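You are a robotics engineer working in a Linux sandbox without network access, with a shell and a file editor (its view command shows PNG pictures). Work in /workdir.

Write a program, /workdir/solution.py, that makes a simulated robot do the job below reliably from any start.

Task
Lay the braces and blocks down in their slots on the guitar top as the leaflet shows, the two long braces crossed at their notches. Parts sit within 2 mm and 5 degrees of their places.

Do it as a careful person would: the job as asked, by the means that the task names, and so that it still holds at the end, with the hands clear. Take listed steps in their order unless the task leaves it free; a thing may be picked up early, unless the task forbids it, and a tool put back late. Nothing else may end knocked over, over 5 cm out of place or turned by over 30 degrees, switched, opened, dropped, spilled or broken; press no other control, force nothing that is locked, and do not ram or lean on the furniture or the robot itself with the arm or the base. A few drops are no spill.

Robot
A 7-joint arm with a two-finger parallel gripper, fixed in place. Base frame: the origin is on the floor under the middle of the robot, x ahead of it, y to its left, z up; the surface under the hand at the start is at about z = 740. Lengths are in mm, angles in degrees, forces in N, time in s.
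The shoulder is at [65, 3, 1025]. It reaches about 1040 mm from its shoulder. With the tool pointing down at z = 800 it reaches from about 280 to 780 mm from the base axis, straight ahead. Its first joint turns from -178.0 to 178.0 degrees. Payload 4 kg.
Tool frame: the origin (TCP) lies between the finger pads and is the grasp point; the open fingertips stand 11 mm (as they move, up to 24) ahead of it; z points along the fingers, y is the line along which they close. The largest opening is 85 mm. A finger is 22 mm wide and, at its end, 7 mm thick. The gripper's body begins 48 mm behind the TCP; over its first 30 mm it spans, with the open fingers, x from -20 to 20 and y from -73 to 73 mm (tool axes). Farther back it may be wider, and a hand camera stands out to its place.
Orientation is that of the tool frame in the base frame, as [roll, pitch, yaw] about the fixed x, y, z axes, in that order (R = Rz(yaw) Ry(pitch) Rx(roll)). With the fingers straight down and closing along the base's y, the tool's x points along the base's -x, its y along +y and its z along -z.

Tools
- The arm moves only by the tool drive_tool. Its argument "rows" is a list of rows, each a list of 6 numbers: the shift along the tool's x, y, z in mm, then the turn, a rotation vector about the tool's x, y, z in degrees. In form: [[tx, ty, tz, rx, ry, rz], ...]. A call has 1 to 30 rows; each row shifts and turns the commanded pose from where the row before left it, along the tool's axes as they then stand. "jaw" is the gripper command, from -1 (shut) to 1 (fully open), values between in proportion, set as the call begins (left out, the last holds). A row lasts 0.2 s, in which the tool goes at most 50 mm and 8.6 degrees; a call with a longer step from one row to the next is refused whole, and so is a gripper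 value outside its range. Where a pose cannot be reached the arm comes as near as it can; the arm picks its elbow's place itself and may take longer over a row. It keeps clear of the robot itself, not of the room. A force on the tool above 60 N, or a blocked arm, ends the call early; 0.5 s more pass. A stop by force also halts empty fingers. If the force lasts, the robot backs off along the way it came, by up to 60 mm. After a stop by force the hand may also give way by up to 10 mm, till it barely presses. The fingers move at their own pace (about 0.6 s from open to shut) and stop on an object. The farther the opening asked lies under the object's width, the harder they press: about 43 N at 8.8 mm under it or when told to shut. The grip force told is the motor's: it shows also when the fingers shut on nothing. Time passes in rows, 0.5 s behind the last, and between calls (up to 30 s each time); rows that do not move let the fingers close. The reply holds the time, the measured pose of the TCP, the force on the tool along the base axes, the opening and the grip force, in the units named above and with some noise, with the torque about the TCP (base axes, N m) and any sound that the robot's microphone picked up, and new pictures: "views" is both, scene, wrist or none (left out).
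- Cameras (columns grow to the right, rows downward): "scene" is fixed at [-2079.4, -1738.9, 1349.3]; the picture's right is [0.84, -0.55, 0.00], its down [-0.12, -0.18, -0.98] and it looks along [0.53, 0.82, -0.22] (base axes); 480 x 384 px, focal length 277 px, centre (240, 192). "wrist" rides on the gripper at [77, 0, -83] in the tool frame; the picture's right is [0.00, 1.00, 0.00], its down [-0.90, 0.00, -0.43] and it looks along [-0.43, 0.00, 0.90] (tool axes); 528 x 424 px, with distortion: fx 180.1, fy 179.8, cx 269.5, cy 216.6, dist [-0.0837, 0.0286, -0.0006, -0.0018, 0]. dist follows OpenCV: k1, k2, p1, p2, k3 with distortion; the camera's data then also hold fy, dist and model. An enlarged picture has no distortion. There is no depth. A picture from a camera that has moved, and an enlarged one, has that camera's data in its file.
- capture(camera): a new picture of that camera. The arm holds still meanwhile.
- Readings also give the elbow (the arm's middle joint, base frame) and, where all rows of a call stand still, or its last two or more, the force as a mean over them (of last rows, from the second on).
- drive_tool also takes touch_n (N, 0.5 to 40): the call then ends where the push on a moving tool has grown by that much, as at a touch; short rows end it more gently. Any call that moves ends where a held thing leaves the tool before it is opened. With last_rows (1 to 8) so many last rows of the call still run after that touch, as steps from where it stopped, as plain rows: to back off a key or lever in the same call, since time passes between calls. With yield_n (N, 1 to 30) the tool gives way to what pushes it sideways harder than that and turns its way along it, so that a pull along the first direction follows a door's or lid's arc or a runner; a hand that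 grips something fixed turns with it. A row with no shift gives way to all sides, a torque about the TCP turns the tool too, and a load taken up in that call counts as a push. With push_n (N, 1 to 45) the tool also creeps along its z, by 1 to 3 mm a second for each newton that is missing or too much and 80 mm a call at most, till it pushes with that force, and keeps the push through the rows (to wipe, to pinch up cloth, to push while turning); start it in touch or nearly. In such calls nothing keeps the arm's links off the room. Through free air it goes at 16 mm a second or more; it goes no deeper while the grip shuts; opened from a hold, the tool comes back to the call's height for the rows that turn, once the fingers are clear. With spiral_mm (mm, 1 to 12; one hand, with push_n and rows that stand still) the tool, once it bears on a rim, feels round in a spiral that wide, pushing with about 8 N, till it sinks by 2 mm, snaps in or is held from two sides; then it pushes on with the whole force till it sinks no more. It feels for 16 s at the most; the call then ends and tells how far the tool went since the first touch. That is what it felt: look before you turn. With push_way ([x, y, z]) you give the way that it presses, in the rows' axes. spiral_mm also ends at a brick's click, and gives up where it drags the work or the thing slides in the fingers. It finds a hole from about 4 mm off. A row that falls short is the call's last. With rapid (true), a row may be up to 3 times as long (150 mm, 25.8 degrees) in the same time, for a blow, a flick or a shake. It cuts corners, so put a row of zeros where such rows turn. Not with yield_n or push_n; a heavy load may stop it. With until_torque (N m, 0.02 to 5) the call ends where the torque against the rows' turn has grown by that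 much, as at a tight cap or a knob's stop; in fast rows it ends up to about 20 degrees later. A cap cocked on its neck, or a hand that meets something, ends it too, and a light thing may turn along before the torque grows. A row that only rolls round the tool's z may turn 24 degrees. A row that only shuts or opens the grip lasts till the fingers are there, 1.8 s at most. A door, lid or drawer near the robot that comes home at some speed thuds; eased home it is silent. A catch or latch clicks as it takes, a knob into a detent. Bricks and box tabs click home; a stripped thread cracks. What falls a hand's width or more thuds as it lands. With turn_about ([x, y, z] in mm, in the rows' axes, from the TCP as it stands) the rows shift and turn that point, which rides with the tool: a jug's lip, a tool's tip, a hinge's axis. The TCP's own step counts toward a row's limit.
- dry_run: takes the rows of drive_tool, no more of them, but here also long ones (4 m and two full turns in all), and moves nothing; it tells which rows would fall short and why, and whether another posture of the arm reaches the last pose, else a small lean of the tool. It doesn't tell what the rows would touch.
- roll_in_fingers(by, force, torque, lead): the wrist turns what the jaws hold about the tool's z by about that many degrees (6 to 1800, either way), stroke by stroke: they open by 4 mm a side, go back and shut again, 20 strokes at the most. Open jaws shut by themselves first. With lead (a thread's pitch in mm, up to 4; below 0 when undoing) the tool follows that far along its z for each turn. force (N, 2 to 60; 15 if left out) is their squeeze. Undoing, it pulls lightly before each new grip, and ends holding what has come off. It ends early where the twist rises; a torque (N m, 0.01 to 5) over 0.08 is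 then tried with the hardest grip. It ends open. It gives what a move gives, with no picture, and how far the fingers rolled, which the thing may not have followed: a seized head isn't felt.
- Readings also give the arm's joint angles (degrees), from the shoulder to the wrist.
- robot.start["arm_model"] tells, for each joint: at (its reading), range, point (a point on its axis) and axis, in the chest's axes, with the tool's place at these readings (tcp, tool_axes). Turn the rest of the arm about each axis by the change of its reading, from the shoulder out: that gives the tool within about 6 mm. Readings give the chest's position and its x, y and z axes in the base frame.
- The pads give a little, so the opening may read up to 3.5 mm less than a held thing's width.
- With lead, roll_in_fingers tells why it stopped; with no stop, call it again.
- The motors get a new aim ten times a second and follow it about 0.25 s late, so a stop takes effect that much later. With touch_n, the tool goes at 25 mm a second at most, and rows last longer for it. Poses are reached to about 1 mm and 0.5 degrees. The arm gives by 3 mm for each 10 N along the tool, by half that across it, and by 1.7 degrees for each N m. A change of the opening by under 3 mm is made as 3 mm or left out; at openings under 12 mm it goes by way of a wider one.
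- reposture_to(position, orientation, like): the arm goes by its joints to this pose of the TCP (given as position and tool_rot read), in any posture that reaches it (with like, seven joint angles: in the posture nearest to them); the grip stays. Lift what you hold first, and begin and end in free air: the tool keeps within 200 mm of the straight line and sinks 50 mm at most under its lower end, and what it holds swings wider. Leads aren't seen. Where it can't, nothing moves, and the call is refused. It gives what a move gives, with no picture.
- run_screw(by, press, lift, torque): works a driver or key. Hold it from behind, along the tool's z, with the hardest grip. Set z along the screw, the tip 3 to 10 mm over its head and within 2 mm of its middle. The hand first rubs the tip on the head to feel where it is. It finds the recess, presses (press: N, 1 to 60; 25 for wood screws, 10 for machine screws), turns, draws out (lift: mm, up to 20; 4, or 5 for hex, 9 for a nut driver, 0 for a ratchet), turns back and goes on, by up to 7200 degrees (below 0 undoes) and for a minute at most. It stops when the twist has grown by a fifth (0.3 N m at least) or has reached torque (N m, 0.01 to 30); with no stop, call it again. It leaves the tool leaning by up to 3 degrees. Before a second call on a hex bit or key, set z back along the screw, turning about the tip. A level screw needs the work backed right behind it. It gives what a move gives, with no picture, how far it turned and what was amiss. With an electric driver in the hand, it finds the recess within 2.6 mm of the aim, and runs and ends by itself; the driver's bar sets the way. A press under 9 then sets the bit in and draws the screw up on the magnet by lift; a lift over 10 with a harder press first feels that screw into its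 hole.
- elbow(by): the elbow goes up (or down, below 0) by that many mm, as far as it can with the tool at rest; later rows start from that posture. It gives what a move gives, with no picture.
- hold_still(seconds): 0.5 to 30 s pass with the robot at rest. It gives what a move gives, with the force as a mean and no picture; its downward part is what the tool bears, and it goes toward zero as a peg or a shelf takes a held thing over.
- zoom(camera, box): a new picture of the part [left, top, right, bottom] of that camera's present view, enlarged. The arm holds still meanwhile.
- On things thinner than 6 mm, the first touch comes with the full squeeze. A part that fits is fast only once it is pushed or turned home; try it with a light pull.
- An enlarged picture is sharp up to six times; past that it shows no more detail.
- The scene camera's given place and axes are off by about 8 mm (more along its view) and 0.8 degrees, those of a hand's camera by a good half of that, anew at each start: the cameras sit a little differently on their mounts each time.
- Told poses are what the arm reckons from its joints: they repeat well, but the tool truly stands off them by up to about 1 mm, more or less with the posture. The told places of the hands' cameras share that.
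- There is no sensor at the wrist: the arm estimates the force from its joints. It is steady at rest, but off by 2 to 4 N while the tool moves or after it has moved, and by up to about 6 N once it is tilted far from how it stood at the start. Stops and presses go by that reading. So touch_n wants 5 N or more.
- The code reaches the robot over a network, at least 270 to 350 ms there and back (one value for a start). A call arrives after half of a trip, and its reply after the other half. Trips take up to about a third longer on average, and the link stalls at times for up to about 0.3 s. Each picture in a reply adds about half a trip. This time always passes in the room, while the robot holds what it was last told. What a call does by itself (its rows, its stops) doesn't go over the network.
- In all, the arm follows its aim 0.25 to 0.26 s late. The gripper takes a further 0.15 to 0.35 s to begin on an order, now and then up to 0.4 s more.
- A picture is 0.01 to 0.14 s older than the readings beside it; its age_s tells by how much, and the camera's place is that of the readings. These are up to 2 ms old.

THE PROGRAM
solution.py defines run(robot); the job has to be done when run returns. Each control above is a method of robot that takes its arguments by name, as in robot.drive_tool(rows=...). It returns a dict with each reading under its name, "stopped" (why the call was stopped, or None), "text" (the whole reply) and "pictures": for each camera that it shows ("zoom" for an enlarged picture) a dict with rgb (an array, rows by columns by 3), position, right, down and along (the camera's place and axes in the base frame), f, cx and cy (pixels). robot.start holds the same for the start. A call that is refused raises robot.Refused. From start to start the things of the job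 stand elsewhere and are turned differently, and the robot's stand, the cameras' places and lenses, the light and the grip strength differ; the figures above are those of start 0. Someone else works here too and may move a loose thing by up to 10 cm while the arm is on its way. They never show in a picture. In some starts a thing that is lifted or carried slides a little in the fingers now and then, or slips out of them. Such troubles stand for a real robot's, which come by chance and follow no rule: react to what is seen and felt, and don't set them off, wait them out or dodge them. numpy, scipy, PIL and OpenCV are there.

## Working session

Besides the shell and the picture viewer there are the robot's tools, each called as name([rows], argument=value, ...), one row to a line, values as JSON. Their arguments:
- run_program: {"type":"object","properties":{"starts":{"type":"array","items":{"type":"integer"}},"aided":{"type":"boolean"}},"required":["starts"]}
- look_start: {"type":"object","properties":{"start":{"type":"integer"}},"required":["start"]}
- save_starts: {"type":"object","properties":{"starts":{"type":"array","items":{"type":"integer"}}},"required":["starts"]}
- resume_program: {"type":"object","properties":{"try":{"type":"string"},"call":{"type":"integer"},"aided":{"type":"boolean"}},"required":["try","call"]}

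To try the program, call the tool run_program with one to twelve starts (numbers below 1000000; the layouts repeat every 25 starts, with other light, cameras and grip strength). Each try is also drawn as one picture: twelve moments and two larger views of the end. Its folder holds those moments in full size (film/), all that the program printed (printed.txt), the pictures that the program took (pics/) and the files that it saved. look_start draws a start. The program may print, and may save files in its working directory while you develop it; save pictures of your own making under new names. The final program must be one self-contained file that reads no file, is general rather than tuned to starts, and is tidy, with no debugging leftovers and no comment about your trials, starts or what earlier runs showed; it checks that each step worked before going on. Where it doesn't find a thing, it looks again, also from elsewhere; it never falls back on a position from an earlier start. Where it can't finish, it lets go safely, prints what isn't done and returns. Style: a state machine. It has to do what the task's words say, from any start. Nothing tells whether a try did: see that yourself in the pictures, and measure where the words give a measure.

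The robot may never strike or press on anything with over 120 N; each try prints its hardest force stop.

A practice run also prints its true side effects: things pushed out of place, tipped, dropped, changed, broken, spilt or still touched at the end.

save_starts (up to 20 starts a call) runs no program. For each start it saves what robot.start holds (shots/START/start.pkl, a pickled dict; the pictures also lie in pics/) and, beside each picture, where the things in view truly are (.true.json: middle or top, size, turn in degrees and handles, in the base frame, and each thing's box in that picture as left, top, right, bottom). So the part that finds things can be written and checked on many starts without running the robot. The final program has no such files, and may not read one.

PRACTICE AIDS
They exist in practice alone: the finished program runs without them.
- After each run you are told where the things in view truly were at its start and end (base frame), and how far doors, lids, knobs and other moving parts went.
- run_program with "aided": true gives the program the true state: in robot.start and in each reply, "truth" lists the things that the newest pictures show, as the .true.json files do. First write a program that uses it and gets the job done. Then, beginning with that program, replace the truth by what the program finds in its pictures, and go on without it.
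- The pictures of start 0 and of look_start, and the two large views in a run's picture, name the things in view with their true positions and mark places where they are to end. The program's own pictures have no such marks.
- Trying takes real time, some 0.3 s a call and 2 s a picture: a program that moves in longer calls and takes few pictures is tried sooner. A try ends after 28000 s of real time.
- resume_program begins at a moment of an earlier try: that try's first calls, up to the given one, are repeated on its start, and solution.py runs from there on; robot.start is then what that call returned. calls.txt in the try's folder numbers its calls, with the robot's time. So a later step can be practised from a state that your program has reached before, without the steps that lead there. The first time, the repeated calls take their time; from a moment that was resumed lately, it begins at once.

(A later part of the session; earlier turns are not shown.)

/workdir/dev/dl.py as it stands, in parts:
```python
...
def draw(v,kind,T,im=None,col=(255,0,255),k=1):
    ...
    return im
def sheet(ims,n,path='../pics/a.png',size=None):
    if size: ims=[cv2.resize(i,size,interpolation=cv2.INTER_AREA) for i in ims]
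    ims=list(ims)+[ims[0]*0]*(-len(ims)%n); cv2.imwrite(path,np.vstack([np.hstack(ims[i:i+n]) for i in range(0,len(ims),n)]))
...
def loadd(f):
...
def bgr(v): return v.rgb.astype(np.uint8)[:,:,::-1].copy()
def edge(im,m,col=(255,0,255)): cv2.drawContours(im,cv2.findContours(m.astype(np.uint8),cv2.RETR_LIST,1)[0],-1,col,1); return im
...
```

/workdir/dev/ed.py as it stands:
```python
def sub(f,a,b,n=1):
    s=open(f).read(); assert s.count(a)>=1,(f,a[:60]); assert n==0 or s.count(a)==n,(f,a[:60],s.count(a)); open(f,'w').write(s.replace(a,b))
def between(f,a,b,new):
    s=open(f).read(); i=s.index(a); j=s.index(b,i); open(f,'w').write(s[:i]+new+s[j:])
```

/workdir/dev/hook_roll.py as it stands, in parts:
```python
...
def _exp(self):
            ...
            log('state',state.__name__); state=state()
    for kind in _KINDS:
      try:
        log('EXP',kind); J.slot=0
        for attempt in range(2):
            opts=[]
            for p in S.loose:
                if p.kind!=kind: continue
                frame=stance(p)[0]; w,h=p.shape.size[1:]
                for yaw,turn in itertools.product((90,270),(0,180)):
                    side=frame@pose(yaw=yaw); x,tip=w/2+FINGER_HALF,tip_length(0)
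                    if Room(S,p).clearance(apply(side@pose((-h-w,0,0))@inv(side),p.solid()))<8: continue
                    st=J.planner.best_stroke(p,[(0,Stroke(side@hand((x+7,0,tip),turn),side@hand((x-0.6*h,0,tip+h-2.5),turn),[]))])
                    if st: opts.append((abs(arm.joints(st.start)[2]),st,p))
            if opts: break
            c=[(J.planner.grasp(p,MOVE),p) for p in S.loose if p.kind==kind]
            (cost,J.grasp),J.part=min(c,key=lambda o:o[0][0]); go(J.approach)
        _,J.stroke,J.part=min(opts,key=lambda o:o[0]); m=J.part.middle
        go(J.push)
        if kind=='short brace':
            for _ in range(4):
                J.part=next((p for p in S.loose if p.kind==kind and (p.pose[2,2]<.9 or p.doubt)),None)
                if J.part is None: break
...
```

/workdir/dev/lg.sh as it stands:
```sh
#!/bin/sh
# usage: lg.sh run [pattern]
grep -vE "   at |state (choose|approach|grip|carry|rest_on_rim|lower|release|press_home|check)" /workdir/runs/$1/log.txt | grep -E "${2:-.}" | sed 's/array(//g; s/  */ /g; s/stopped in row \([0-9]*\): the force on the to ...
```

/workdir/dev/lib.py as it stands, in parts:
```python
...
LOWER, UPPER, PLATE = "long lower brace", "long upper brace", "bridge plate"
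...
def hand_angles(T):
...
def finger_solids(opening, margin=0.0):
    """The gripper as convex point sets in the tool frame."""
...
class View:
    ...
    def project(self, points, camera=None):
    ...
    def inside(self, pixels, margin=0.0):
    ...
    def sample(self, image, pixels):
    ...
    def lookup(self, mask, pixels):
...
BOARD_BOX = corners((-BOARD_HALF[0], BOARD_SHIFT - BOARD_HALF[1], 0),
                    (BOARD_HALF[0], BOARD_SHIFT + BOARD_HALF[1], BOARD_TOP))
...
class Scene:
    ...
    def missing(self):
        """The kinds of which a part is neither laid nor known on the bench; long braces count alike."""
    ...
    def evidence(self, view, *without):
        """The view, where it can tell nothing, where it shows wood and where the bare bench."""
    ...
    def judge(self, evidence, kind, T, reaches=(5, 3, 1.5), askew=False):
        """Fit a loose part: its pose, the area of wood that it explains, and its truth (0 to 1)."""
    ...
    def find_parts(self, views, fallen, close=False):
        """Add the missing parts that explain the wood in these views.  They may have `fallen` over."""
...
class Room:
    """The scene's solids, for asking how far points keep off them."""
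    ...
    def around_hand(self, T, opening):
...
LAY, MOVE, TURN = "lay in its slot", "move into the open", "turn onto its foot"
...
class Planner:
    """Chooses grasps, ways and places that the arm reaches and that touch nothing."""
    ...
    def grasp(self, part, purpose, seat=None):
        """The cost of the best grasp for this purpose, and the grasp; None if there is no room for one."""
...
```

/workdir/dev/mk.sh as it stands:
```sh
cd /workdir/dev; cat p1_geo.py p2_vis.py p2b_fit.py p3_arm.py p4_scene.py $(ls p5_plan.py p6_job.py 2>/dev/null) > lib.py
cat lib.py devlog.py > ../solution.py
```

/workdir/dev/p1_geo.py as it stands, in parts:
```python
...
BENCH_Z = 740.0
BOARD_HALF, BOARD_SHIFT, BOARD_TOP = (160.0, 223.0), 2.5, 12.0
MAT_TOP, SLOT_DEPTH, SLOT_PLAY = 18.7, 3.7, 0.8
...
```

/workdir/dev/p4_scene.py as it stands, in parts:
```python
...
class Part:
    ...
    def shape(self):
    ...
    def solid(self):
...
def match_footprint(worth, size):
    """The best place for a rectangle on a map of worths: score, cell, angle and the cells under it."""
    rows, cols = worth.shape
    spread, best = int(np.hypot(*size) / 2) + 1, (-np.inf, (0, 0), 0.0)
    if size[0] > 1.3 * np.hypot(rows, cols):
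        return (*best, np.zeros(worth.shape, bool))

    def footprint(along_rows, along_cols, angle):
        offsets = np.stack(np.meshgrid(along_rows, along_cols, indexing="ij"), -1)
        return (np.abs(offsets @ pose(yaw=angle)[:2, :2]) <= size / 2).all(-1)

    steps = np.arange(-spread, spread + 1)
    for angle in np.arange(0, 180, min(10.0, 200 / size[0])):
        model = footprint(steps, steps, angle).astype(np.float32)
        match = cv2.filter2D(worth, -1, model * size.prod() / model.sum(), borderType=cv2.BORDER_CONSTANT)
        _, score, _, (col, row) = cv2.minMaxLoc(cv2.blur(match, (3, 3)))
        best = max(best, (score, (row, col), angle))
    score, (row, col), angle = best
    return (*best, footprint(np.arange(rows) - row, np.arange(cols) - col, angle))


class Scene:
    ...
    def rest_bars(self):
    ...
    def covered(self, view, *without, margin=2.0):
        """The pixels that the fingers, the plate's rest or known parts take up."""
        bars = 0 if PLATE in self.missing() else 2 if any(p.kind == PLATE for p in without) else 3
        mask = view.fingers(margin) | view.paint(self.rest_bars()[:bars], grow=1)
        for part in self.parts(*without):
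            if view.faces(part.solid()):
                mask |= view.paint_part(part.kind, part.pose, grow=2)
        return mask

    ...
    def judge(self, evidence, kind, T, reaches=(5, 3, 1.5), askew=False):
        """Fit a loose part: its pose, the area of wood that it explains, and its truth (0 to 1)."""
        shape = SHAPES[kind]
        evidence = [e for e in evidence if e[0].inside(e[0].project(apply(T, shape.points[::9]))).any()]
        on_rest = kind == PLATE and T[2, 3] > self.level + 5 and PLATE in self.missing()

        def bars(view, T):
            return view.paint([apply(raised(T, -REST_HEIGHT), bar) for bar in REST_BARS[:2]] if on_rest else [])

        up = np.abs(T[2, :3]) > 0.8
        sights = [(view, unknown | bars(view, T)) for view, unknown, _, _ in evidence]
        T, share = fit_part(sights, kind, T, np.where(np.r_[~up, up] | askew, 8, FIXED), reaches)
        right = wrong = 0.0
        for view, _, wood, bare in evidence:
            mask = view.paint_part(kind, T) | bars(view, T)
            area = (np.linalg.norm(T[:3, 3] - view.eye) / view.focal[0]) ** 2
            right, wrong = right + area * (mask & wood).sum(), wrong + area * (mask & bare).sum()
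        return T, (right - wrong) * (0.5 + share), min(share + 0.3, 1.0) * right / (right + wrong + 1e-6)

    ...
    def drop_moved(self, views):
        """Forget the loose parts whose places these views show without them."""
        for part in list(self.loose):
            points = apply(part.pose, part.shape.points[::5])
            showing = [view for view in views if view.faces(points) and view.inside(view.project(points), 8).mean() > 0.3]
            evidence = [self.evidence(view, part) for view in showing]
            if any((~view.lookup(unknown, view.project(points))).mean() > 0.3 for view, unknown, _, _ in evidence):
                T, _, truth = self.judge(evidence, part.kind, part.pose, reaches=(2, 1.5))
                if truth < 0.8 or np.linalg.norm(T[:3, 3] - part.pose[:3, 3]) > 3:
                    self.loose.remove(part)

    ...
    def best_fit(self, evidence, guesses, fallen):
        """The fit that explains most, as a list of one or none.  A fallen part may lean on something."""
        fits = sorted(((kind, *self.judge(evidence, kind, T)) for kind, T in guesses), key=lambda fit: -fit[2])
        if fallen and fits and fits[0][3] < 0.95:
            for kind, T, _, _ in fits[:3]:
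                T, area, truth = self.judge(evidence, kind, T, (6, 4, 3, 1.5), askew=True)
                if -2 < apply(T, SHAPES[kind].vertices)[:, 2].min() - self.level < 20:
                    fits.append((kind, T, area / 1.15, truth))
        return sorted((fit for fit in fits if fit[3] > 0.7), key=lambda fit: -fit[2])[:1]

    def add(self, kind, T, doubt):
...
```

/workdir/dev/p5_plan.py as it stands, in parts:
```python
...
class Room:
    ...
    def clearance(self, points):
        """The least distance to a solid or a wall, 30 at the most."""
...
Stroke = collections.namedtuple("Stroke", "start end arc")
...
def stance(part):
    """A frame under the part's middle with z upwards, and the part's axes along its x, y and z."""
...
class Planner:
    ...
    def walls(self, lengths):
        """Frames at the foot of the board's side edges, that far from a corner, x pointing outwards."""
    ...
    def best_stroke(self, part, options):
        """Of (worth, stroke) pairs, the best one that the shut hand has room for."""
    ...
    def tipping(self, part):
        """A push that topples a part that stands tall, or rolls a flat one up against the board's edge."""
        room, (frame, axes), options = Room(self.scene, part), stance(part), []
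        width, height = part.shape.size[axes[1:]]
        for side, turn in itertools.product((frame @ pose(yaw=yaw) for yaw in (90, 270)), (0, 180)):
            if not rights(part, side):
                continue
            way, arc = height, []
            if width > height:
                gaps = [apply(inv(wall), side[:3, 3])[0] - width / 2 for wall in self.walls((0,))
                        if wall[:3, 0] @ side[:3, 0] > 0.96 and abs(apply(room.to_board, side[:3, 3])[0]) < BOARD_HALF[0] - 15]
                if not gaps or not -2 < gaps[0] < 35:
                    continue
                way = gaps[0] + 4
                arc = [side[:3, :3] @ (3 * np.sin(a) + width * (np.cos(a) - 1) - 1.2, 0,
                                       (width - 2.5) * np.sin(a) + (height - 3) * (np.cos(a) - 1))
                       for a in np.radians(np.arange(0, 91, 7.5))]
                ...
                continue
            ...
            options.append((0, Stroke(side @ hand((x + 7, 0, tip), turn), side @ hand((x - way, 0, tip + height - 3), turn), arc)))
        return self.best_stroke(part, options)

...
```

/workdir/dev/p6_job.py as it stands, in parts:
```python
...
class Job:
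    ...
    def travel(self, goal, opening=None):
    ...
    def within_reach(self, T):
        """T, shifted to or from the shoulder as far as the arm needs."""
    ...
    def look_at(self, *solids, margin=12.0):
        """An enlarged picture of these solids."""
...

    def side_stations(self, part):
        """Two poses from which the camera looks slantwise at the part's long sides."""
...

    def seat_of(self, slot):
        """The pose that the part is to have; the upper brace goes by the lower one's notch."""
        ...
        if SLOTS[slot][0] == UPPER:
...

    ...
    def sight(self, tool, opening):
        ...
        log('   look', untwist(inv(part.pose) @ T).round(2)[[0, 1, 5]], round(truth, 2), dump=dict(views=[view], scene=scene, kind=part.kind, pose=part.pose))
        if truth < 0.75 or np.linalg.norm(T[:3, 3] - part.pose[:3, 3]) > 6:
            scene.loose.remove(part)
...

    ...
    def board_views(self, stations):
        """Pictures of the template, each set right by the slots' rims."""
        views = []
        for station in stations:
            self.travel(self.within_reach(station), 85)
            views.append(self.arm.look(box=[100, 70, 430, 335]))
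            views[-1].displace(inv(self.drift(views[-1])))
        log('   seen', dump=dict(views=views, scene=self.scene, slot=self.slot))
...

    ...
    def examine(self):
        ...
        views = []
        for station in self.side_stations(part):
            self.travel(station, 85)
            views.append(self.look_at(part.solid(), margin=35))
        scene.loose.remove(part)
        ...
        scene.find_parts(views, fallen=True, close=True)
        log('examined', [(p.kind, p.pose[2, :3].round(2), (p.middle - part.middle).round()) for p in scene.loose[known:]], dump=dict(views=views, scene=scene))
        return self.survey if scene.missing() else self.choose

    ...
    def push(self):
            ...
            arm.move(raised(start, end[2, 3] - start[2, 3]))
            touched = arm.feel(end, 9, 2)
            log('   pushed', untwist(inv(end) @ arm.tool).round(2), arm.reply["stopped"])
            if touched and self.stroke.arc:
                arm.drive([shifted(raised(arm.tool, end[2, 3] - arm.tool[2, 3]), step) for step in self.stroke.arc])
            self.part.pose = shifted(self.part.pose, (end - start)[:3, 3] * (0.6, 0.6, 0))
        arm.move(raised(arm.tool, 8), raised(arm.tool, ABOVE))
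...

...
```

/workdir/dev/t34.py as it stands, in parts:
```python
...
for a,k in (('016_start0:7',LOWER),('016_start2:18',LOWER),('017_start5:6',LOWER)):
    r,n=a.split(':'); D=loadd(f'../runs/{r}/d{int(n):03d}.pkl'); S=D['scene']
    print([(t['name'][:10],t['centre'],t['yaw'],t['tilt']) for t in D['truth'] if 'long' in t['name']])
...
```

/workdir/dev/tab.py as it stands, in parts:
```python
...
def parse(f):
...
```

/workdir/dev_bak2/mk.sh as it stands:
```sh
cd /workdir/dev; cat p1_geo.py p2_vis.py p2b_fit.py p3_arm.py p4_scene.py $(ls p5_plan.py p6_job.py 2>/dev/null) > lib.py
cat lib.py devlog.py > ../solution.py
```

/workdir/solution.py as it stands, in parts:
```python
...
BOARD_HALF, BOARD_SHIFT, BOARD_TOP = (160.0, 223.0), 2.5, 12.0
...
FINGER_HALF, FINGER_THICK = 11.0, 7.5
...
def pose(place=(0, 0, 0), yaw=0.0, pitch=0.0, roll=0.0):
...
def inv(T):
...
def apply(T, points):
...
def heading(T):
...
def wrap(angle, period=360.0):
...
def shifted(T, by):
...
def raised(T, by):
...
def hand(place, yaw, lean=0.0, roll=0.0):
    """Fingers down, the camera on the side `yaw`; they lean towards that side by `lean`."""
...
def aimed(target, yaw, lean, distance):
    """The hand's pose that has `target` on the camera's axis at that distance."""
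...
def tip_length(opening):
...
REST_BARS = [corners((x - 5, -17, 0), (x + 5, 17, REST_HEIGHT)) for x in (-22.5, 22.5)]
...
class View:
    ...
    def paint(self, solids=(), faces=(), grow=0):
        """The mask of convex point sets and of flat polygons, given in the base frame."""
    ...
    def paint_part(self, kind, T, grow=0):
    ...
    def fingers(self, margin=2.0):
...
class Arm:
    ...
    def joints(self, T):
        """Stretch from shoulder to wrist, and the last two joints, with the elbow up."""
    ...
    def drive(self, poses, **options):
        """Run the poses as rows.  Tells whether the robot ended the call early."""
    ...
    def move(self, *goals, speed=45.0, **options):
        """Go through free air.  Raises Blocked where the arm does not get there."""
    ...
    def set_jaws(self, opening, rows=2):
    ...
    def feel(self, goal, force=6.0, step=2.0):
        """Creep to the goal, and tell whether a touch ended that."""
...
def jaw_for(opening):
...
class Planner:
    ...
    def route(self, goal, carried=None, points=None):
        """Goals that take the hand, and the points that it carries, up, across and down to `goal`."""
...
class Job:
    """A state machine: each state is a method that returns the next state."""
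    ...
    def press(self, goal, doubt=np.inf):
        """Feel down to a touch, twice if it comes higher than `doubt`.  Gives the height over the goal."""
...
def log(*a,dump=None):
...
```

```bash
cd /workdir/dev; cat > t35.py <<'EOF'
from dl import *
import sys
ims=[]
for a in ('018_start2:13','018_start5:12','018_start2:12'):
    r,n=a.split(':'); D=loadd(f'../runs/{r}/d{int(n):03d}.pkl'); S=D['scene']
    if n=='12' and r[-1]=='2': S.loose.pop()
    print(a,S.missing())
    bf=S.best_fit
    def best_fit(e,g,f):
        if g: print('  guesses',[(k[:6],T[2,:3].round().tolist(),T[:2,3].round().tolist(),np.round(S.judge(e,k,T)[1:],2).tolist()) for k,T in g])
        return bf(e,g,f)
    S.best_fit=best_fit
    ev=[S.evidence(v) for v in D['views']]
    S.find_parts(D['views'],True)
    for v,unk,wood,bare in ev:
        im=bgr(v); im[unk]//=2; edge(im,wood,(0,255,255))
        if 'plate' in S.loose[-1].kind: draw(v,PLATE,S.loose[-1].pose,im)
        ims.append(im)
sheet(ims,3,size=(440,353))
EOF
python3 t35.py
```

```text
018_start2:13 ['long lower brace']
018_start5:12 ['long lower brace']
018_start2:12 ['bridge plate']
  guesses [('bridge', [0.0, 0.0, 1.0], [303.0, 282.0], [5275.18, 0.94]), ('bridge', [0.0, 0.0, 1.0], [303.0, 282.0], [2404.9, 0.46])]
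```

View /workdir/pics/a.png

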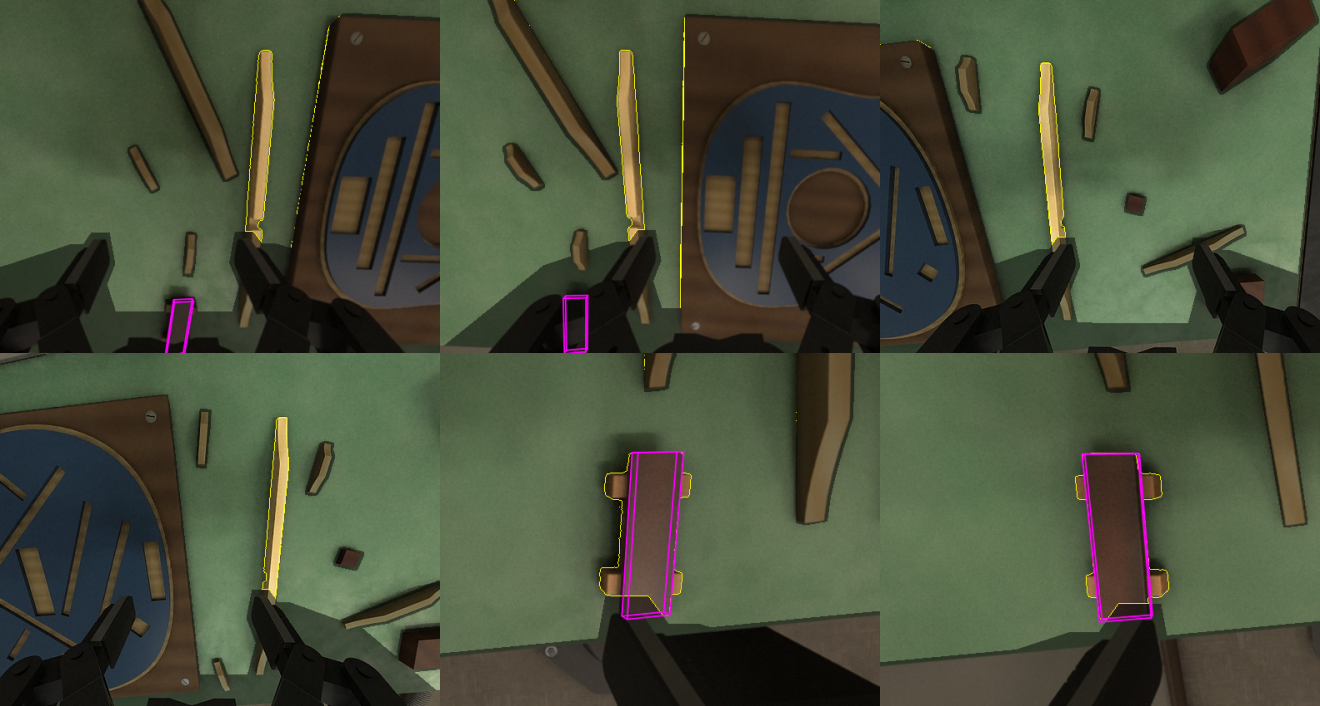

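```bash
cd /workdir/dev; cat > e3.py <<'EOF'
from ed import *
f='p4_scene.py'
sub(f,'''        bars = 0 if PLATE in self.missing() else 2 if any(p.kind == PLATE for p in without) else 3
        mask = view.fingers(margin) | view.paint(self.rest_bars()[:bars], grow=1)
''','''        mask = view.paint([] if PLATE in self.missing() else self.rest_bars(), grow=2)
        for part in without:
            mask &= ~view.paint_part(part.kind, part.pose)
        mask |= view.fingers(margin)
''')
sub(f,'''for bar in REST_BARS[:2]] if on_rest else [])''','''for bar in REST_BARS] if on_rest else [])''')
sub(f,"sights = [(view, unknown | bars(view, T)) for","sights = [(view, unknown | bars(view, T) & ~view.paint_part(kind, T)) for")
sub(f,"if fallen and fits and fits[0][3] < 0.95:","if fallen and fits and fits[0][3] < (0.8 if fits[0][0] == PLATE else 0.95):")
sub(f,"if truth < 0.8 or np.linalg","if truth < 0.75 or np.linalg")
sub(f,"if size[0] > 1.3 * np.hypot(rows, cols):","if size[0] > 1.8 * np.hypot(rows, cols):")
f='p5_plan.py'
between(f,'''            way, arc = height, []''','''        return self.best_stroke(part, options)''','''            way, angles = 0.0, np.radians(np.arange(0, 91, 7.5))
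            if width > height:
                gaps = [apply(inv(wall), side[:3, 3])[0] - width / 2 for wall in self.walls((0,))
                        if wall[:3, 0] @ side[:3, 0] > 0.96]
                if not gaps or not -2 < gaps[0] < 35 or abs(apply(room.to_board, side[:3, 3])[0]) > BOARD_HALF[0] - 15:
                    continue
                way = gaps[0] + 4
                arc = [(3 * sin + width * (cos - 1) - 1.2, 0, (width - 2.5) * sin + (height - 3) * (cos - 1))
                       for sin, cos in zip(np.sin(angles), np.cos(angles))]
            else:
                if room.clearance(apply(side @ pose((-height - width, 0, 0)) @ inv(side), part.solid())) < 5:
                    continue
                arc = [(width * (cos - 1) - (height - 3) * sin, 0, (width + 1) * sin + (height - 3) * (cos - 1))
                       for sin, cos in zip(np.sin(angles[:9]), np.cos(angles[:9]))]
            x, tip = width / 2 + FINGER_HALF, tip_length(0)
            options.append((0, Stroke(side @ hand((x + 7, 0, tip), turn), side @ hand((x - way, 0, tip + height - 3), turn),
                                      np.array(arc) @ side[:3, :3].T)))
''')
f='p6_job.py'
between(f,'    def side_stations','    def seat_of','''    def side_stations(self, part, back=0.0):
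        """Two poses from which the camera looks slantwise at the part's long sides, that far `back`."""
        frame, board = stance(part)[0], self.scene.board
        frame = pose(frame[:3, 3], heading(board) + wrap(heading(frame) - heading(board), 180))
        first = 1 if apply(inv(frame), board[:3, 3])[1] < 0 else -1
        return [self.within_reach(aimed(apply(frame, (-back, 85 * side, 0)), heading(frame), 15, 190 + back / 2))
                for side in (first, -first)]

''')
sub(f,'''        for station in self.side_stations(part):
            self.travel(station, 85)
            views.append''','''        for station in self.side_stations(part, 10 + 0.3 * part.shape.length):
            self.travel(station, 85)
            views.append''')
sub(f,'''        log('examined\'''','''        if part.doubt == "stance" and part.kind in scene.missing():
            T, _, truth = scene.judge([scene.evidence(view) for view in views], part.kind, part.pose)
            if truth > 0.7:
                scene.add(part.kind, T, None)
        log('examined\'''')
sub(f,'''            touched = arm.feel(end, 9, 2)
''','''            arm.feel(end, 9, 2)
''')
sub(f,'''            if touched and self.stroke.arc:
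                arm.drive([shifted(raised(arm.tool, end[2, 3] - arm.tool[2, 3]), step) for step in self.stroke.arc])
''','''            arm.drive([shifted(raised(arm.command, end[2, 3] - arm.command[2, 3]), step) for step in self.stroke.arc], touch_n=30)
            log('   arc', arm.reply["force"], arm.reply["stopped"])
''')
f='hook_roll.py'
between(f,"                frame=stance(p)[0]","            if opts: break",'''                global rights
                keep=rights; rights=lambda *a:True; st=J.planner.tipping(p); rights=keep
                if st: opts.append((abs(arm.joints(st.start)[2]),st,p))
''')
EOF
python3 e3.py; sh mk.sh; python3 t33.py 016_start0:23:0 016_start2:12:2 018_start2:11:0 018_start2:18:0 018_start2:12:1 018_start2:13:0 018_start5:12:0 015_start1:1:new 015_start7:1:new 015_start8:1:new 015_start10:1:new 015_start3:1:new; grep -A8 EXC ../runs/018_start5/log.txt | cut -c1-140; cat hook_roll.py >> ../solution.py
```

```text
 dropped 0 [('bridge plate', [-0.0, 0.0, 1.0], [565.0, 28.0, 752.0])]
016_start0:23:0 14 missing [] bad [] tilted ['tone bar', 'tail block'] 2.3
 dropped 0 [('bridge plate', [-0.0, -0.0, 1.0], [302.0, 283.0, 751.0])]
016_start2:12:2 16 missing [] bad [] tilted ['short brace', 'tone bar'] 2.2
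 dropped 0 []
018_start2:11:0 16 missing [] bad [] tilted ['tail block'] 1.6
 dropped 0 []
018_start2:18:0 16 missing [] bad [] tilted ['tail block'] 1.6
 dropped 0 [('bridge plate', [-0.0, -0.0, 1.0], [304.0, 283.0, 751.0])]
018_start2:12:1 16 missing [] bad [] tilted ['tail block'] 0.2
 dropped 0 [('long lower brace', [-0.0, -0.0, 1.0], [445.0, 210.0, 747.0])]
018_start2:13:0 16 missing [] bad [] tilted ['tail block', 'bridge plate'] 4.1
 dropped 0 [('long lower brace', [0.0, 0.0, 1.0], [621.0, 80.0, 748.0])]
018_start5:12:0 16 missing [] bad [] tilted ['tail block'] 2.3
015_start1:1:new 16 missing [] bad [] tilted [] 9.2
015_start7:1:new 16 missing [] bad [] tilted [] 8.9
015_start8:1:new 16 missing [] bad [] tilted [] 8.8
015_start10:1:new 16 missing [] bad [] tilted [] 9.7
015_start3:1:new 16 missing [] bad [] tilted [] 10.4
 143.7 EXC log('state',state.__name__); state=state()
                                       ~~~~~^^
  File "solution.py", line 1483, in examine
    self.travel(station, 85)
    ~~~~~~~~~~~^^^^^^^^^^^^^
  File "solution.py", line 1264, in travel
    raise Blocked("no free way")
<run_path>.Blocked: no free way
 
```

```bash
cd /workdir/dev; cat > e4.py <<'EOF'
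from ed import *
f='p6_job.py'
between(f,'    def side_stations','    def seat_of','''    def visit_sides(self, part, back=0.0):
        """Go to each side of the part in turn, for a slanting look from that far `back`."""
        frame, board = stance(part)[0], self.scene.board
        frame = pose(frame[:3, 3], heading(board) + wrap(heading(frame) - heading(board), 180))
        first = 1 if apply(inv(frame), board[:3, 3])[1] < 0 else -1
        for side in (first, -first):
            stations = (self.within_reach(aimed(apply(frame, (-back, aside * side, 0)), yaw, 15, 190 + back / 2))
                        for aside in (85, 50, 15, -40, -120) for yaw in (heading(frame), heading(board)))
            station = next((T for T in stations if self.planner.route(T) is not None), None)
            if station is not None:
                self.travel(station, 85)
            yield side

''')
sub(f,'''        views = []
        for station in self.side_stations(part, 10 + 0.3 * part.shape.length):
            self.travel(station, 85)
            views.append(self.look_at(part.solid(), margin=35))
''','''        views = [self.look_at(part.solid(), margin=35) for _ in self.visit_sides(part, 10 + 0.3 * part.shape.length)]
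''')
sub(f,'''        for station in self.side_stations(part):
            self.travel(station, 85)
''','''        for _ in self.visit_sides(part):
''')
EOF
python3 e4.py; sh mk.sh; cat hook_roll.py >> ../solution.py; python3 -c "import ast;ast.parse(open('/workdir/solution.py').read())"
```

```text
(no output)
```

run_program(starts=[2,5], aided=true)

```text
start 2: the program ran to its end; ended at 824 s after 452 calls; force stops 0; side effects: none; picture: runs/019_start2/film.png
truly, at the start (base frame, mm): long lower brace middle [446.0, 199.0, 748.0], turned 3.0 degrees; long upper brace middle [461.0, -326.0, 748.0], turned -2.0 degrees; thick brace middle [514.0, 239.0, 749.0], turned -1.0 degrees; tone bar middle [358.0, -372.0, 747.0], turned -11.0 degrees; tone bar middle [569.0, -372.0, 747.0], turned 5.0 degrees; short brace middle [428.0, -434.0, 745.0], turned 10.0 degrees; short brace middle [481.0, 325.0, 745.0], turned 30.0 degrees; short brace middle [468.0, -374.0, 745.0], turned 37.0 degrees; short brace middle [391.0, 273.0, 745.0], turned -2.0 degrees; short brace middle [643.0, -409.0, 745.0], turned -22.0 degrees; short brace middle [655.0, 270.0, 745.0], turned -8.0 degrees; flat strip middle [773.0, 156.0, 744.0], turned 58.0 degrees; neck block middle [713.0, -503.0, 760.0], turned 72.0 degrees; tail block middle [480.0, -541.0, 760.0], turned -69.0 degrees; bridge plate middle [303.0, 282.0, 752.0], turned -5.0 degrees; square cleat middle [325.0, -438.0, 743.0], turned 131.0 degrees
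truly, at the end (base frame, mm): long lower brace middle [446.0, 185.0, 744.0], turned 3.0 degrees; long upper brace middle [461.0, -326.0, 748.0], turned -2.0 degrees; thick brace middle [453.0, 70.0, 764.0], turned 0.0 degrees; tone bar middle [358.0, -372.0, 747.0], turned -11.0 degrees; tone bar middle [569.0, -372.0, 747.0], turned 5.0 degrees; short brace middle [428.0, -434.0, 745.0], turned 10.0 degrees; short brace middle [481.0, 325.0, 745.0], turned 30.0 degrees; short brace middle [465.0, -369.0, 745.0], turned 38.0 degrees; short brace middle [391.0, 273.0, 745.0], turned -2.0 degrees; short brace middle [643.0, -409.0, 745.0], turned -22.0 degrees; short brace middle [655.0, 270.0, 745.0], turned -8.0 degrees; flat strip middle [773.0, 156.0, 744.0], turned 58.0 degrees; neck block middle [713.0, -503.0, 760.0], turned 72.0 degrees; tail block middle [459.0, -549.0, 747.0], turned -69.0 degrees; bridge plate middle [303.0, 282.0, 752.0], turned -5.0 degrees; square cleat middle [325.0, -438.0, 743.0], turned 131.0 degrees
Not finished: the long lower brace would not go into slot 13. Not laid: long lower brace, long upper brace, tail block

start 5: the program ran to its end; ended at 558 s after 263 calls; force stops 0; side effects: none; picture: runs/019_start5/film.png
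truly, at the start (base frame, mm): long lower brace middle [295.0, 556.0, 748.0], turned -144.0 degrees; long upper brace middle [615.0, 86.0, 748.0], turned 39.0 degrees; thick brace middle [231.0, 563.0, 749.0], turned 47.0 degrees; tone bar middle [681.0, -71.0, 747.0], turned 155.0 degrees; tone bar middle [857.0, 253.0, 747.0], turned 92.0 degrees; short brace middle [476.0, 23.0, 745.0], turned 60.0 degrees; short brace middle [671.0, 219.0, 745.0], turned 35.0 degrees; neck block middle [856.0, 27.0, 760.0], turned -19.0 degrees; tail block middle [781.0, 17.0, 760.0], turned 133.0 degrees; square cleat middle [682.0, 17.0, 743.0], turned 27.0 degrees; bracing leaflet middle [637.0, 501.0, 873.0], turned -41.0 degrees
truly, at the end (base frame, mm):
```

```bash
cd /workdir/dev; ./lg.sh 019_start2 "EXP|push|arc|examined|SLOT|TROUBLE|EXC|grip|state|notch" 110 | sed -n 4,66p; echo; ./lg.sh 019_start5 "EXP|push|arc|examined|SLOT|TROUBLE|EXC|grip|touch|notch|check|inhand" 110 | sed -n 1,100p; cat ../runs/019_start5/printed.txt
```

```text
 64.1 EXP short brace 
 64.1 state push 
 93.3 pushed [ 0.21 -0.81 0. -0.3 -0.1 -0.12] None 
 96.0 arc [-0.7, -1.0, 0.1] None 
 97.9 state examine 
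 105.1 examined [('short brace', [-0., 0., 1.]), [-0., 1., -0.]))] #3
 105.1 EXP thick brace 
 119.9 grip 12.0 32.7 [-1.4, 0.5, 0.5] 
 119.9 state set_down 
 132.7 state push 
 148.4 pushed [-0.15 0.54 -0.6 -0. -0.1 -0.09] None 
 151.1 arc [-2.4, 1.0, 1.0] None 
 153.1 state examine 
 160.3 examined [('thick brace', [-0., -0., 1.]), [-1., 1., -0.]))] #6
 160.3 EXP tail block 
 160.3 state push 
 180.4 pushed [ 0.33 0.74 -0.5 -0.1 -0.1 -0.06] None 
 183.2 arc [0.4, 0.7, 1.1] None 
 185.0 state examine 
 192.2 examined [('tail block', [-0., 1., -0.]), [-17., -7., -13.]))] #8
 192.2 EXP long lower brace 
 192.2 state push 
 211.2 pushed [-0.26 -0.64 0.2 -0.1 0.1 -0.19] None 
 213.9 arc [-1.0, -0.6, 0.5] None 
 215.9 state examine 
 222.9 examined [('long lower brace', [-0., 1., -0.]), [ 0., -10., -4.]))] #10
 222.9 SLOT 9 thick brace cost 0.0 [24, 12, 1, 0, 0] lay [ 0. -0. 0.] 
 238.5 grip 12.0 32.8 [-1.1, -0.8, 1.8] 
 261.5 state read_notch 
 265.9 notch [0. 0. 0.46 0.04] #15
 265.9 state stand_up 
 282.0 state survey 
 309.1 state stand_up 
 324.9 state survey 
 352.3 state stand_up 
 368.3 state survey 
 396.0 state stand_up 
 412.1 state survey 
 439.4 state stand_up 
 454.3 state survey 
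 481.2 state stand_up 
 496.9 state survey 
 523.8 state stand_up 
 539.0 state survey 
 565.9 state stand_up 
 581.0 state survey 
 609.0 state stand_up 
 624.6 state survey 
 650.9 state stand_up 
 666.9 state survey 
 694.9 state stand_up 
 709.7 state survey 
 736.2 state stand_up 
 751.1 state survey 
 777.5 state stand_up 
 792.6 state survey 

 64.2 EXP short brace 
 64.2 state push 
 88.8 touch [ 0.08 0.37 0.02 -0.4 0. -0.01] [0.2, -1.4, 1.9] 
 91.9 pushed [ 0.21 0.23 0.4 -0.4 -0.1 -0.11] None 
 94.5 arc [-1.2, 0.9, -0.7] None 
 104.7 examined [('short brace', [ 0., -1., -0.]), [ 3., -9., -2.]))] #3
 119.6 grip 46.0 41.6 [0.1, -1.2, -0.4] 
 119.6 EXC tate.__name__); state=state()
 121.6 EXP thick brace 
 135.4 grip 12.0 41.9 [0.1, -0.3, 0.7] 
 143.8 touch [ 0.37 -0.18 0.16 -0.2 0.1 0. ] [-0.7, -0.9, 1.0] 
 148.7 state push 
 161.6 touch [-0.19 -0.26 -0.18 -0.2 -0.3 0.25] [0.4, -2.2, 1.4] 
 164.7 pushed [ 0.31 -0.45 0.2 0.1 -0.1 0.05] None 
 167.3 arc [0.8, -0.9, -0.4] None 
 176.7 examined [('thick brace', [0., 0., 1.]), [ 1., -1., -0.])), ('short brace', [0., 0., 1.]), [ 47., -88.,
 176.7 EXP tail block 
 193.8 grip 62.0 42.0 [0.3, 1.1, 1.3] 
 201.9 touch [ 0.75 0.29 0.28 -0.1 0.3 0. ] [-0.2, -1.0, 1.8] 
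 206.9 state push 
 217.8 touch [ 0.48 0.26 -0.24 0.1 0.1 0.11] [1.4, -0.7, 1.9] 
 221.0 pushed [-0.23 0.35 0.2 -0.2 -0.1 0.11] None 
 223.7 arc [-0.5, 0.1, 0.4] None 
 232.8 examined [('tail block', [-0., 1., -0.]), [-13., -13., -13.]))] #10
 232.8 EXP long lower brace 
 232.8 state push 
 249.7 touch [ 0.08 0.45 -0.15 -0.3 0. -0.29] [-0.1, -0.3, 2.1] 
 252.8 pushed [-0.11 -0.37 -0.1 -0.1 0.3 -0.09] None 
 255.5 arc [1.1, -1.4, 0.3] None 
 264.6 examined [('long lower brace', [ 0., 1., -0.]), [-4., 7., -3.]))] #12
 264.6 SLOT 9 thick brace cost 0.2 [24, 12, 1, 0, 0] lay [180. -0. 0.] 
 282.9 grip 12.0 41.9 [0.2, -0.8, 1.1] 
 282.9 inhand [0.16 0.2 0.11] 1.0 12.0 #14 truth [-0.2 0.5 -1.1] -0 tilt 0
 287.5 inhand [ 0. 0.13 -0. ] 1.0 12.0 #15 truth [-0.2 -0.5 -0.7] 0 tilt 0
 292.9 touch [ 0.28 -0.47 0.41 0.1 0.1 0.04] [-0.1, -0.8, 1.6] 
 296.5 touch [ 0.14 0.15 -0.4 0.1 0.1 -0.06] [1.5, -1.0, 0.2] 
 305.6 touch [ 0.4 -0.38 -0.1 0.1 0.1 -0. ] [0.6, -1.8, 1.5] 
 307.4 check [-0.58 -0.14 -0.21] 0.98 wrong 0 168 slot 9 
 307.4 state read_notch 
 310.7 notch [0.16 0.95 0.22 0.2 ] #17
 310.7 SLOT 12 long lower brace cost 1.9 [21, 9, 1, 0, 0] lay [180. -0. 0.] 
 327.4 grip 9.2 42.2 [1.0, -0.6, 2.0] 
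 327.4 inhand [ 0.11 0.1 -0.01] 0.97 9.2 #19 truth [ 0.7 -0.5 -0.6] -0 tilt 0
 337.8 inhand [ 0.01 -0.01 -0.07] 1.0 8.8 #20 truth [ 0.4 0.6 -0.9] 0 tilt 0
 343.3 touch [-0.09 -0.18 0.25 -0. -0.1 0.38] [0.0, -1.6, 0.7] 
 346.8 touch [ 0.88 -0.13 -2.3 0.1 0.4 -0.02] [-0.3, -1.9, 0.7] 
 350.4 touch [-0.25 0.39 -0.2 0.1 -0.2 -0.12] [0.1, -1.4, 0.6] 
 359.1 touch [ 0.56 0.61 -0.03 -0.2 -0.2 -0. ] [1.2, -0.7, 1.6] 
 360.9 check [0.66 0.24 0.02] 1.0 wrong 0 113 slot 12 
 373.9 grip 16.0 41.9 [-0.7, -1.0, 1.2] 
 384.2 touch [-0.79 -0.24 0.35 0.3 0.2 -0.1 ] [-0.4, -0.5, 1.7] 
 394.1 examined [('long lower brace', [ 0., 1., -0.]), [ 2., 0., -0.]))] #23
 394.1 state push 
 411.2 touch [-0.17 0.52 -0.24 0. -0.1 0.2 ] [-0.1, -2.1, 3.0] 
 417.3 pushed [ 7.08 -0.68 -0.6 -0.1 0.3 -0.4 ] touch20
 420.7 arc [-1.0, 1.0, 3.2] None 
 430.0 examined [('long lower brace', [ 0., -0., 1.]), [ 2., -4., 4.]))] #25
 430.0 state read_notch 
 435.9 notch [0.08 0.07 0.69 0. ] #26
 435.9 SLOT 13 long upper brace cost 1.3 [21, 9, 1, 0, 0] lay [180. -0. 0.] 
 447.7 grip 8.8 41.5 [1.7, -1.5, 2.1] 
 447.7 inhand [-0.1 0.05 -0.2 ] 1.0 8.8 #28 truth [-0.3 0.7 -0.2] -0 tilt 0
 456.5 inhand [-0.04 0.04 0.11] 1.0 8.8 #29 truth [ 0.4 0.2 -0.1] 0 tilt 0
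 462.8 touch [-0.33 -0. -0.06 0. 0. 0.02] [-0.4, -1.3, 1.5] 
 466.5 touch [-0.23 -0.35 -0.1 -0. -0.1 -0.08] [1.2, -1.4, 0.5] 
 475.4 touch [ 1.02 -0.27 0.03 0.1 -0.2 0. ] [-1.5, -0.6, 0.9] 
 477.2 check [0.09 0.09 0.06] 1.0 wrong 0 113 slot 13 
 493.0 grip 62.0 41.1 [-0.4, 0.0, 0.5] 
 502.6 touch [-0.36 0.17 -0. 0. -0.1 0.04] [-1.5, -0.9, 1.8] 
 515.4 examined [('tail block', [ 0., -0., 1.]), [-0., -1., -0.]))] #32
 515.4 SLOT 14 tail block cost 0.1 [27, 15, 1, 0, 0] lay [180. -0. 0.] 
 532.1 grip 15.2 41.8 [-0.7, -0.7, -0.3] 
 532.1 inhand [ 0.18 0.32 -0.07] 0.78 15.2 #34 truth [-0.6 0.6 -0.5] 0 tilt 180
 537.3 inhand [ 0.04 -0.13 -0.06] 1.0 15.2 #35 truth [-1.2 -0. -0.5] 0 tilt 180
 542.5 touch [ 0.21 -0.14 -0. -0.2 0. -0.05] [-0.6, -1.0, 1.4] 
 546.4 touch [-0.35 0.09 -0.3 -0.2 0. -0.05] [1.0, 0.4, 1.1] 
 555.2 touch [ 0.52 -0.03 -0.09 -0.2 -0.1 -0. ] [0.0, -0.2, 2.4] 
 557.2 check [-0.57 -0.14 -0.19] 1.0 wrong 96 4358 slot 14 
```

```bash
cd /workdir/dev; grep -A8 EXC ../runs/019_start5/log.txt | cut -c1-140; awk '$1>265 && $1<326' ../runs/019_start2/log.txt | cut -c1-200
```

```text
 119.6 EXC tate.__name__); state=state()
                                       ~~~~~^^
  File "solution.py", line 1673, in set_down
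    self.travel(raised(place, 25))
    ~~~~~~~~~~~^^^^^^^^^^^^^^^^^^^
  File "solution.py", line 1269, in travel
    raise Blocked("no free way")
<run_path>.Blocked: no free way
 
 265.9    at [-59, 42, -8, 91, -10, 38, 59] 
 265.9    notch [0.   0.   0.46 0.04]  #15
 265.9 state choose 
 265.9 state stand_up 
 265.9 state approach 
 271.1    at [29, 32, 5, 107, -4, 41, -20] 
 271.1    look [ 0.07  0.   -0.  ] 1.0  #16
 280.1    down [ 0.48  0.04 -4.72 -0.    0.1   0.12] stopped in row 4: the force on the tool changed by as much as was asked; the commanded pose now lies on the row's line, as far along as the tool go
 282.0 state survey 
 285.6    at [-25, 24, 11, 93, -7, 61, 38] 
 309.1 found 15 []  #17
 309.1 state choose 
 309.1 state stand_up 
 309.1 state approach 
 314.1    at [28, 32, 4, 107, -3, 41, -20] 
 314.1    look [ 0.07  0.   -0.  ] 1.0  #18
 323.3    down [-0.04  0.36 -4.71 -0.2  -0.    0.08] stopped in row 4: the force on the tool changed by as much as was asked; the commanded pose now lies on the row's line, as far along as the tool go
 324.9 state survey 
```

```bash
cd /workdir/dev; cat > t36.py <<'EOF'
from dl import *
class A(Arm):
    def __init__(s): s.shoulder=np.array([65,3,1025.]); s.opening=85
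D=loadd('../runs/019_start2/d016.pkl'); S=D['scene']; v=D['views'][0]
a=A(); a.tool=v.tool; P=Planner(a,S); p=min(S.loose,key=lambda p:np.linalg.norm(p.pose-D['pose']))
c,g=P.grasp(p,MOVE); print(c,g[1:],v.opening,(inv(stance(p)[0])@g.tool)[:3,3].round(1),np.round(hand_angles(inv(stance(p)[0])@g.tool)),Room(S,p).around_hand(g.tool,g.opening))
print(apply(inv(S.board),p.middle),p.pose.round(2),[(t['centre'],t['yaw'],t['tilt']) for t in D['truth'] if 'lower' in t['name']])
im=draw(v,p.kind,p.pose)
for s in finger_solids(g.opening)[1:]: edge(im,v.paint([apply(g.tool,s)]),(0,255,255))
edge(im,v.paint([apply(S.board,BOARD_BOX)]),(255,255,0))
cv2.imwrite('../pics/a.png',cv2.resize(im,None,fx=1.5,fy=1.5))
EOF
python3 t36.py
```

```text
0.04408175977927447 (np.float64(28.0), np.float64(16.0), 2, 0, 0.0, 'move into the open') 27.6 [ 0.  -0.  25.3] [-0. -0. -0.] 5.507680307601959
[ -7.64878601 253.21258346   4.49999894] [[ 1.0000e+00  0.0000e+00  4.0000e-02  4.4609e+02]
 [ 4.0000e-02  0.0000e+00 -1.0000e+00  1.9309e+02]
 [-0.0000e+00  1.0000e+00 -0.0000e+00  7.4384e+02]
 [ 0.0000e+00  0.0000e+00  0.0000e+00  1.0000e+00]] [([446.0, 185.0, 744.0], 3.0, 90)]
```

View /workdir/pics/a.png

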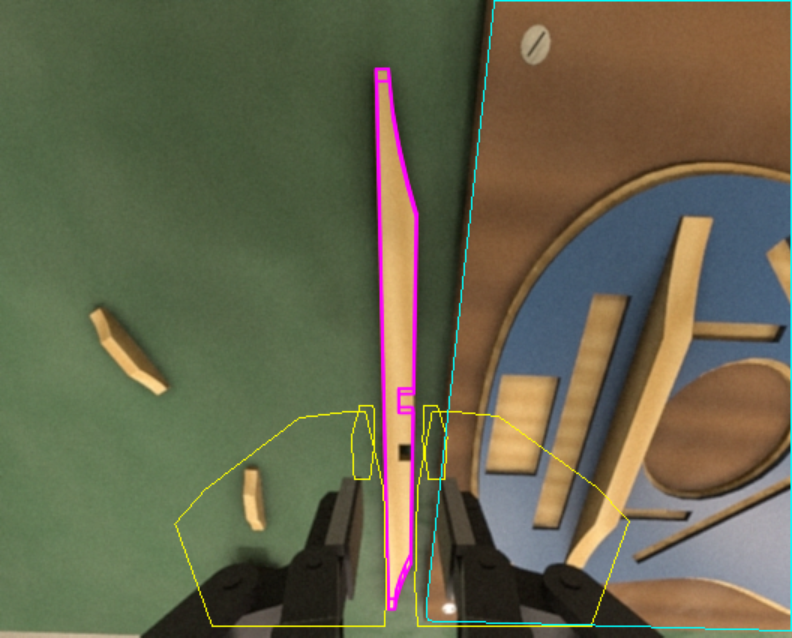

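```bash
cd /workdir/dev; cat > t37.py <<'EOF'
from dl import *
import glob
for f in sorted(glob.glob('../runs/01[59]_start*/d001.pkl')):
    D=loadd(f); S=D['scene']; out=[]
    for s in (1,-1):
        res=[]
        for v in D['views']:
            e=apply(inv(S.board),v.eye)
            if s*e[1]<300: continue
            for x in range(-140,141,20):
                ys=np.arange(205,250,0.25); px=v.project(apply(S.board,np.c_[np.full(len(ys),x),s*ys,0*ys]))
                if not v.inside(px,3).all() or v.lookup(v.fingers(4),px).any(): continue
                w=v.sample(v.woodiness,px); m=(w[:10].mean()+w[-10:].mean())/2
                if w[-10:].mean()<-0.05 and w[:10].mean()>0.05: res.append((x,ys[np.argmax(w<m)]))
        res=np.array(res); out.append(np.round(np.percentile(res[:,1],[20,50,80]),1).tolist() if len(res) else None)
    print(f[8:20],out)
D=loadd('../runs/019_start2/d017.pkl'); S=D['scene']; v=D['views'][5]
D2=loadd('../runs/017_start5/d006.pkl'); v2=D2['views'][0]
a=edge(bgr(v2),v2.paint([apply(D2['scene'].board,BOARD_BOX)]),(255,255,0))
D3=loadd('../runs/019_start5/d025.pkl'); ims=[a]+[edge(bgr(w),w.paint([apply(D3['scene'].board,BOARD_BOX)]),(255,255,0)) for w in D3['views']]
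sheet(ims,3)
EOF
python3 t37.py
```

```text
015_start1/d [[227.8, 228.0, 228.0], [221.7, 222.0, 222.0]]
015_start10/ [[227.2, 227.2, 227.4], [220.8, 221.0, 221.2]]
015_start2/d [[227.0, 227.2, 227.8], [221.3, 221.4, 221.4]]
015_start3/d [[227.4, 227.8, 228.1], [221.0, 221.2, 221.5]]
015_start7/d [[227.5, 227.5, 227.8], [221.8, 222.2, 222.5]]
015_start8/d [[227.5, 227.8, 228.0], [221.8, 222.2, 222.5]]
019_start2/d [[226.8, 227.2, 228.4], [220.0, 220.5, 221.0]]
019_start5/d [[227.0, 227.2, 227.8], [221.5, 221.8, 222.0]]
```

View /workdir/pics/a.png

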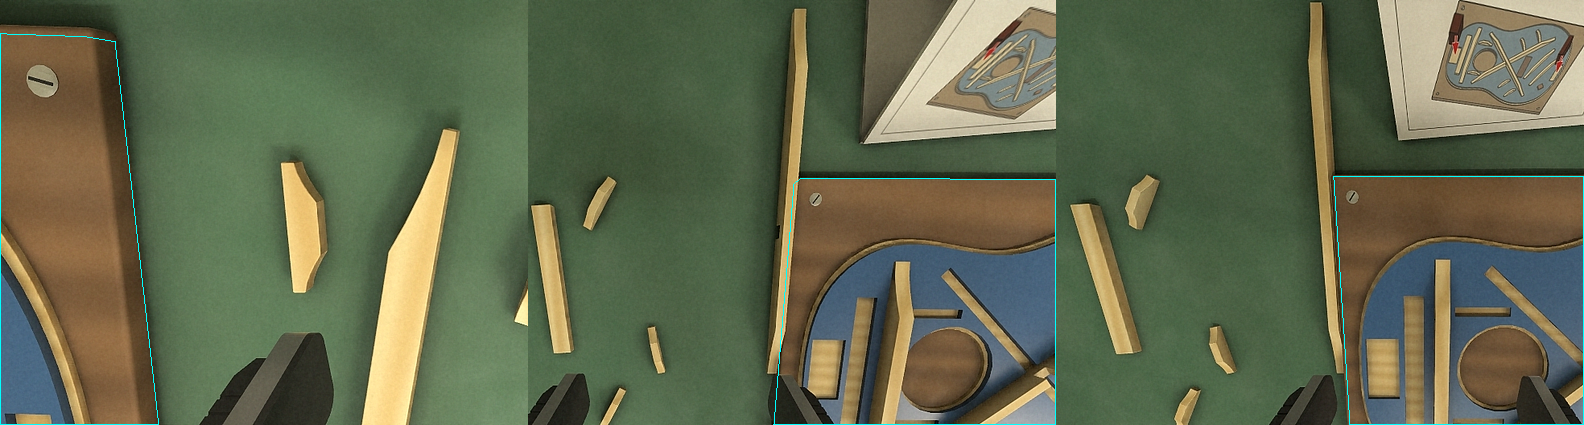

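```bash
cd /workdir/dev; sed -i 's/= (160.0, 223.0), 2.5, 12.0/= (162.0, 224.5), 3.0, 12.0/' p1_geo.py; cat > hook_probe.py <<'EOF'

def _probe(self):
    arm,S=self.arm,self.scene
    for yaw,op in ((90,28),(90,8),(0,8)):
        half=op/2+7.5 if yaw else 11
        def at(g,z): return S.board@hand((-162-half-g,20,z+tip_length(op)),yaw)
        arm.move(at(8,60),jaw=jaw_for(op)); arm.set_jaws(op,3)
        arm.move(at(-12,25)); h=self.press(at(-12,12)); h=self.press(at(-12,12)); log('top',h,arm.opening)
        arm.move(at(-12,18),at(6,18),at(6,9+h)); arm.feel(at(-6,9+h),9,1)
        g0=-162-half-apply(inv(S.board),arm.tool[:3,3])[0]; log('wall',yaw,op,round(g0,2),arm.reply['force'])
        arm.move(at(g0+2,18))
        for g in (0.8,1.5,2.5,4,6,8) if yaw else (0.8,1.5,3):
            arm.move(at(g0+g,16)); arm.feel(at(g0+g,-6),8,2); p=apply(inv(S.board),arm.tool[:3,3])
            log('PROBE',g,'gap',round(-162-half-p[0]-g0,2),'depth',round(12+h-(p[2]-tip_length(op)),2),arm.reply['force'])
            arm.move(at(g0+g,16))
        arm.move(at(8,60))
Job.survey=_probe
EOF
sh mk.sh; cat hook_probe.py >> ../solution.py
```

```text
(no output)
```

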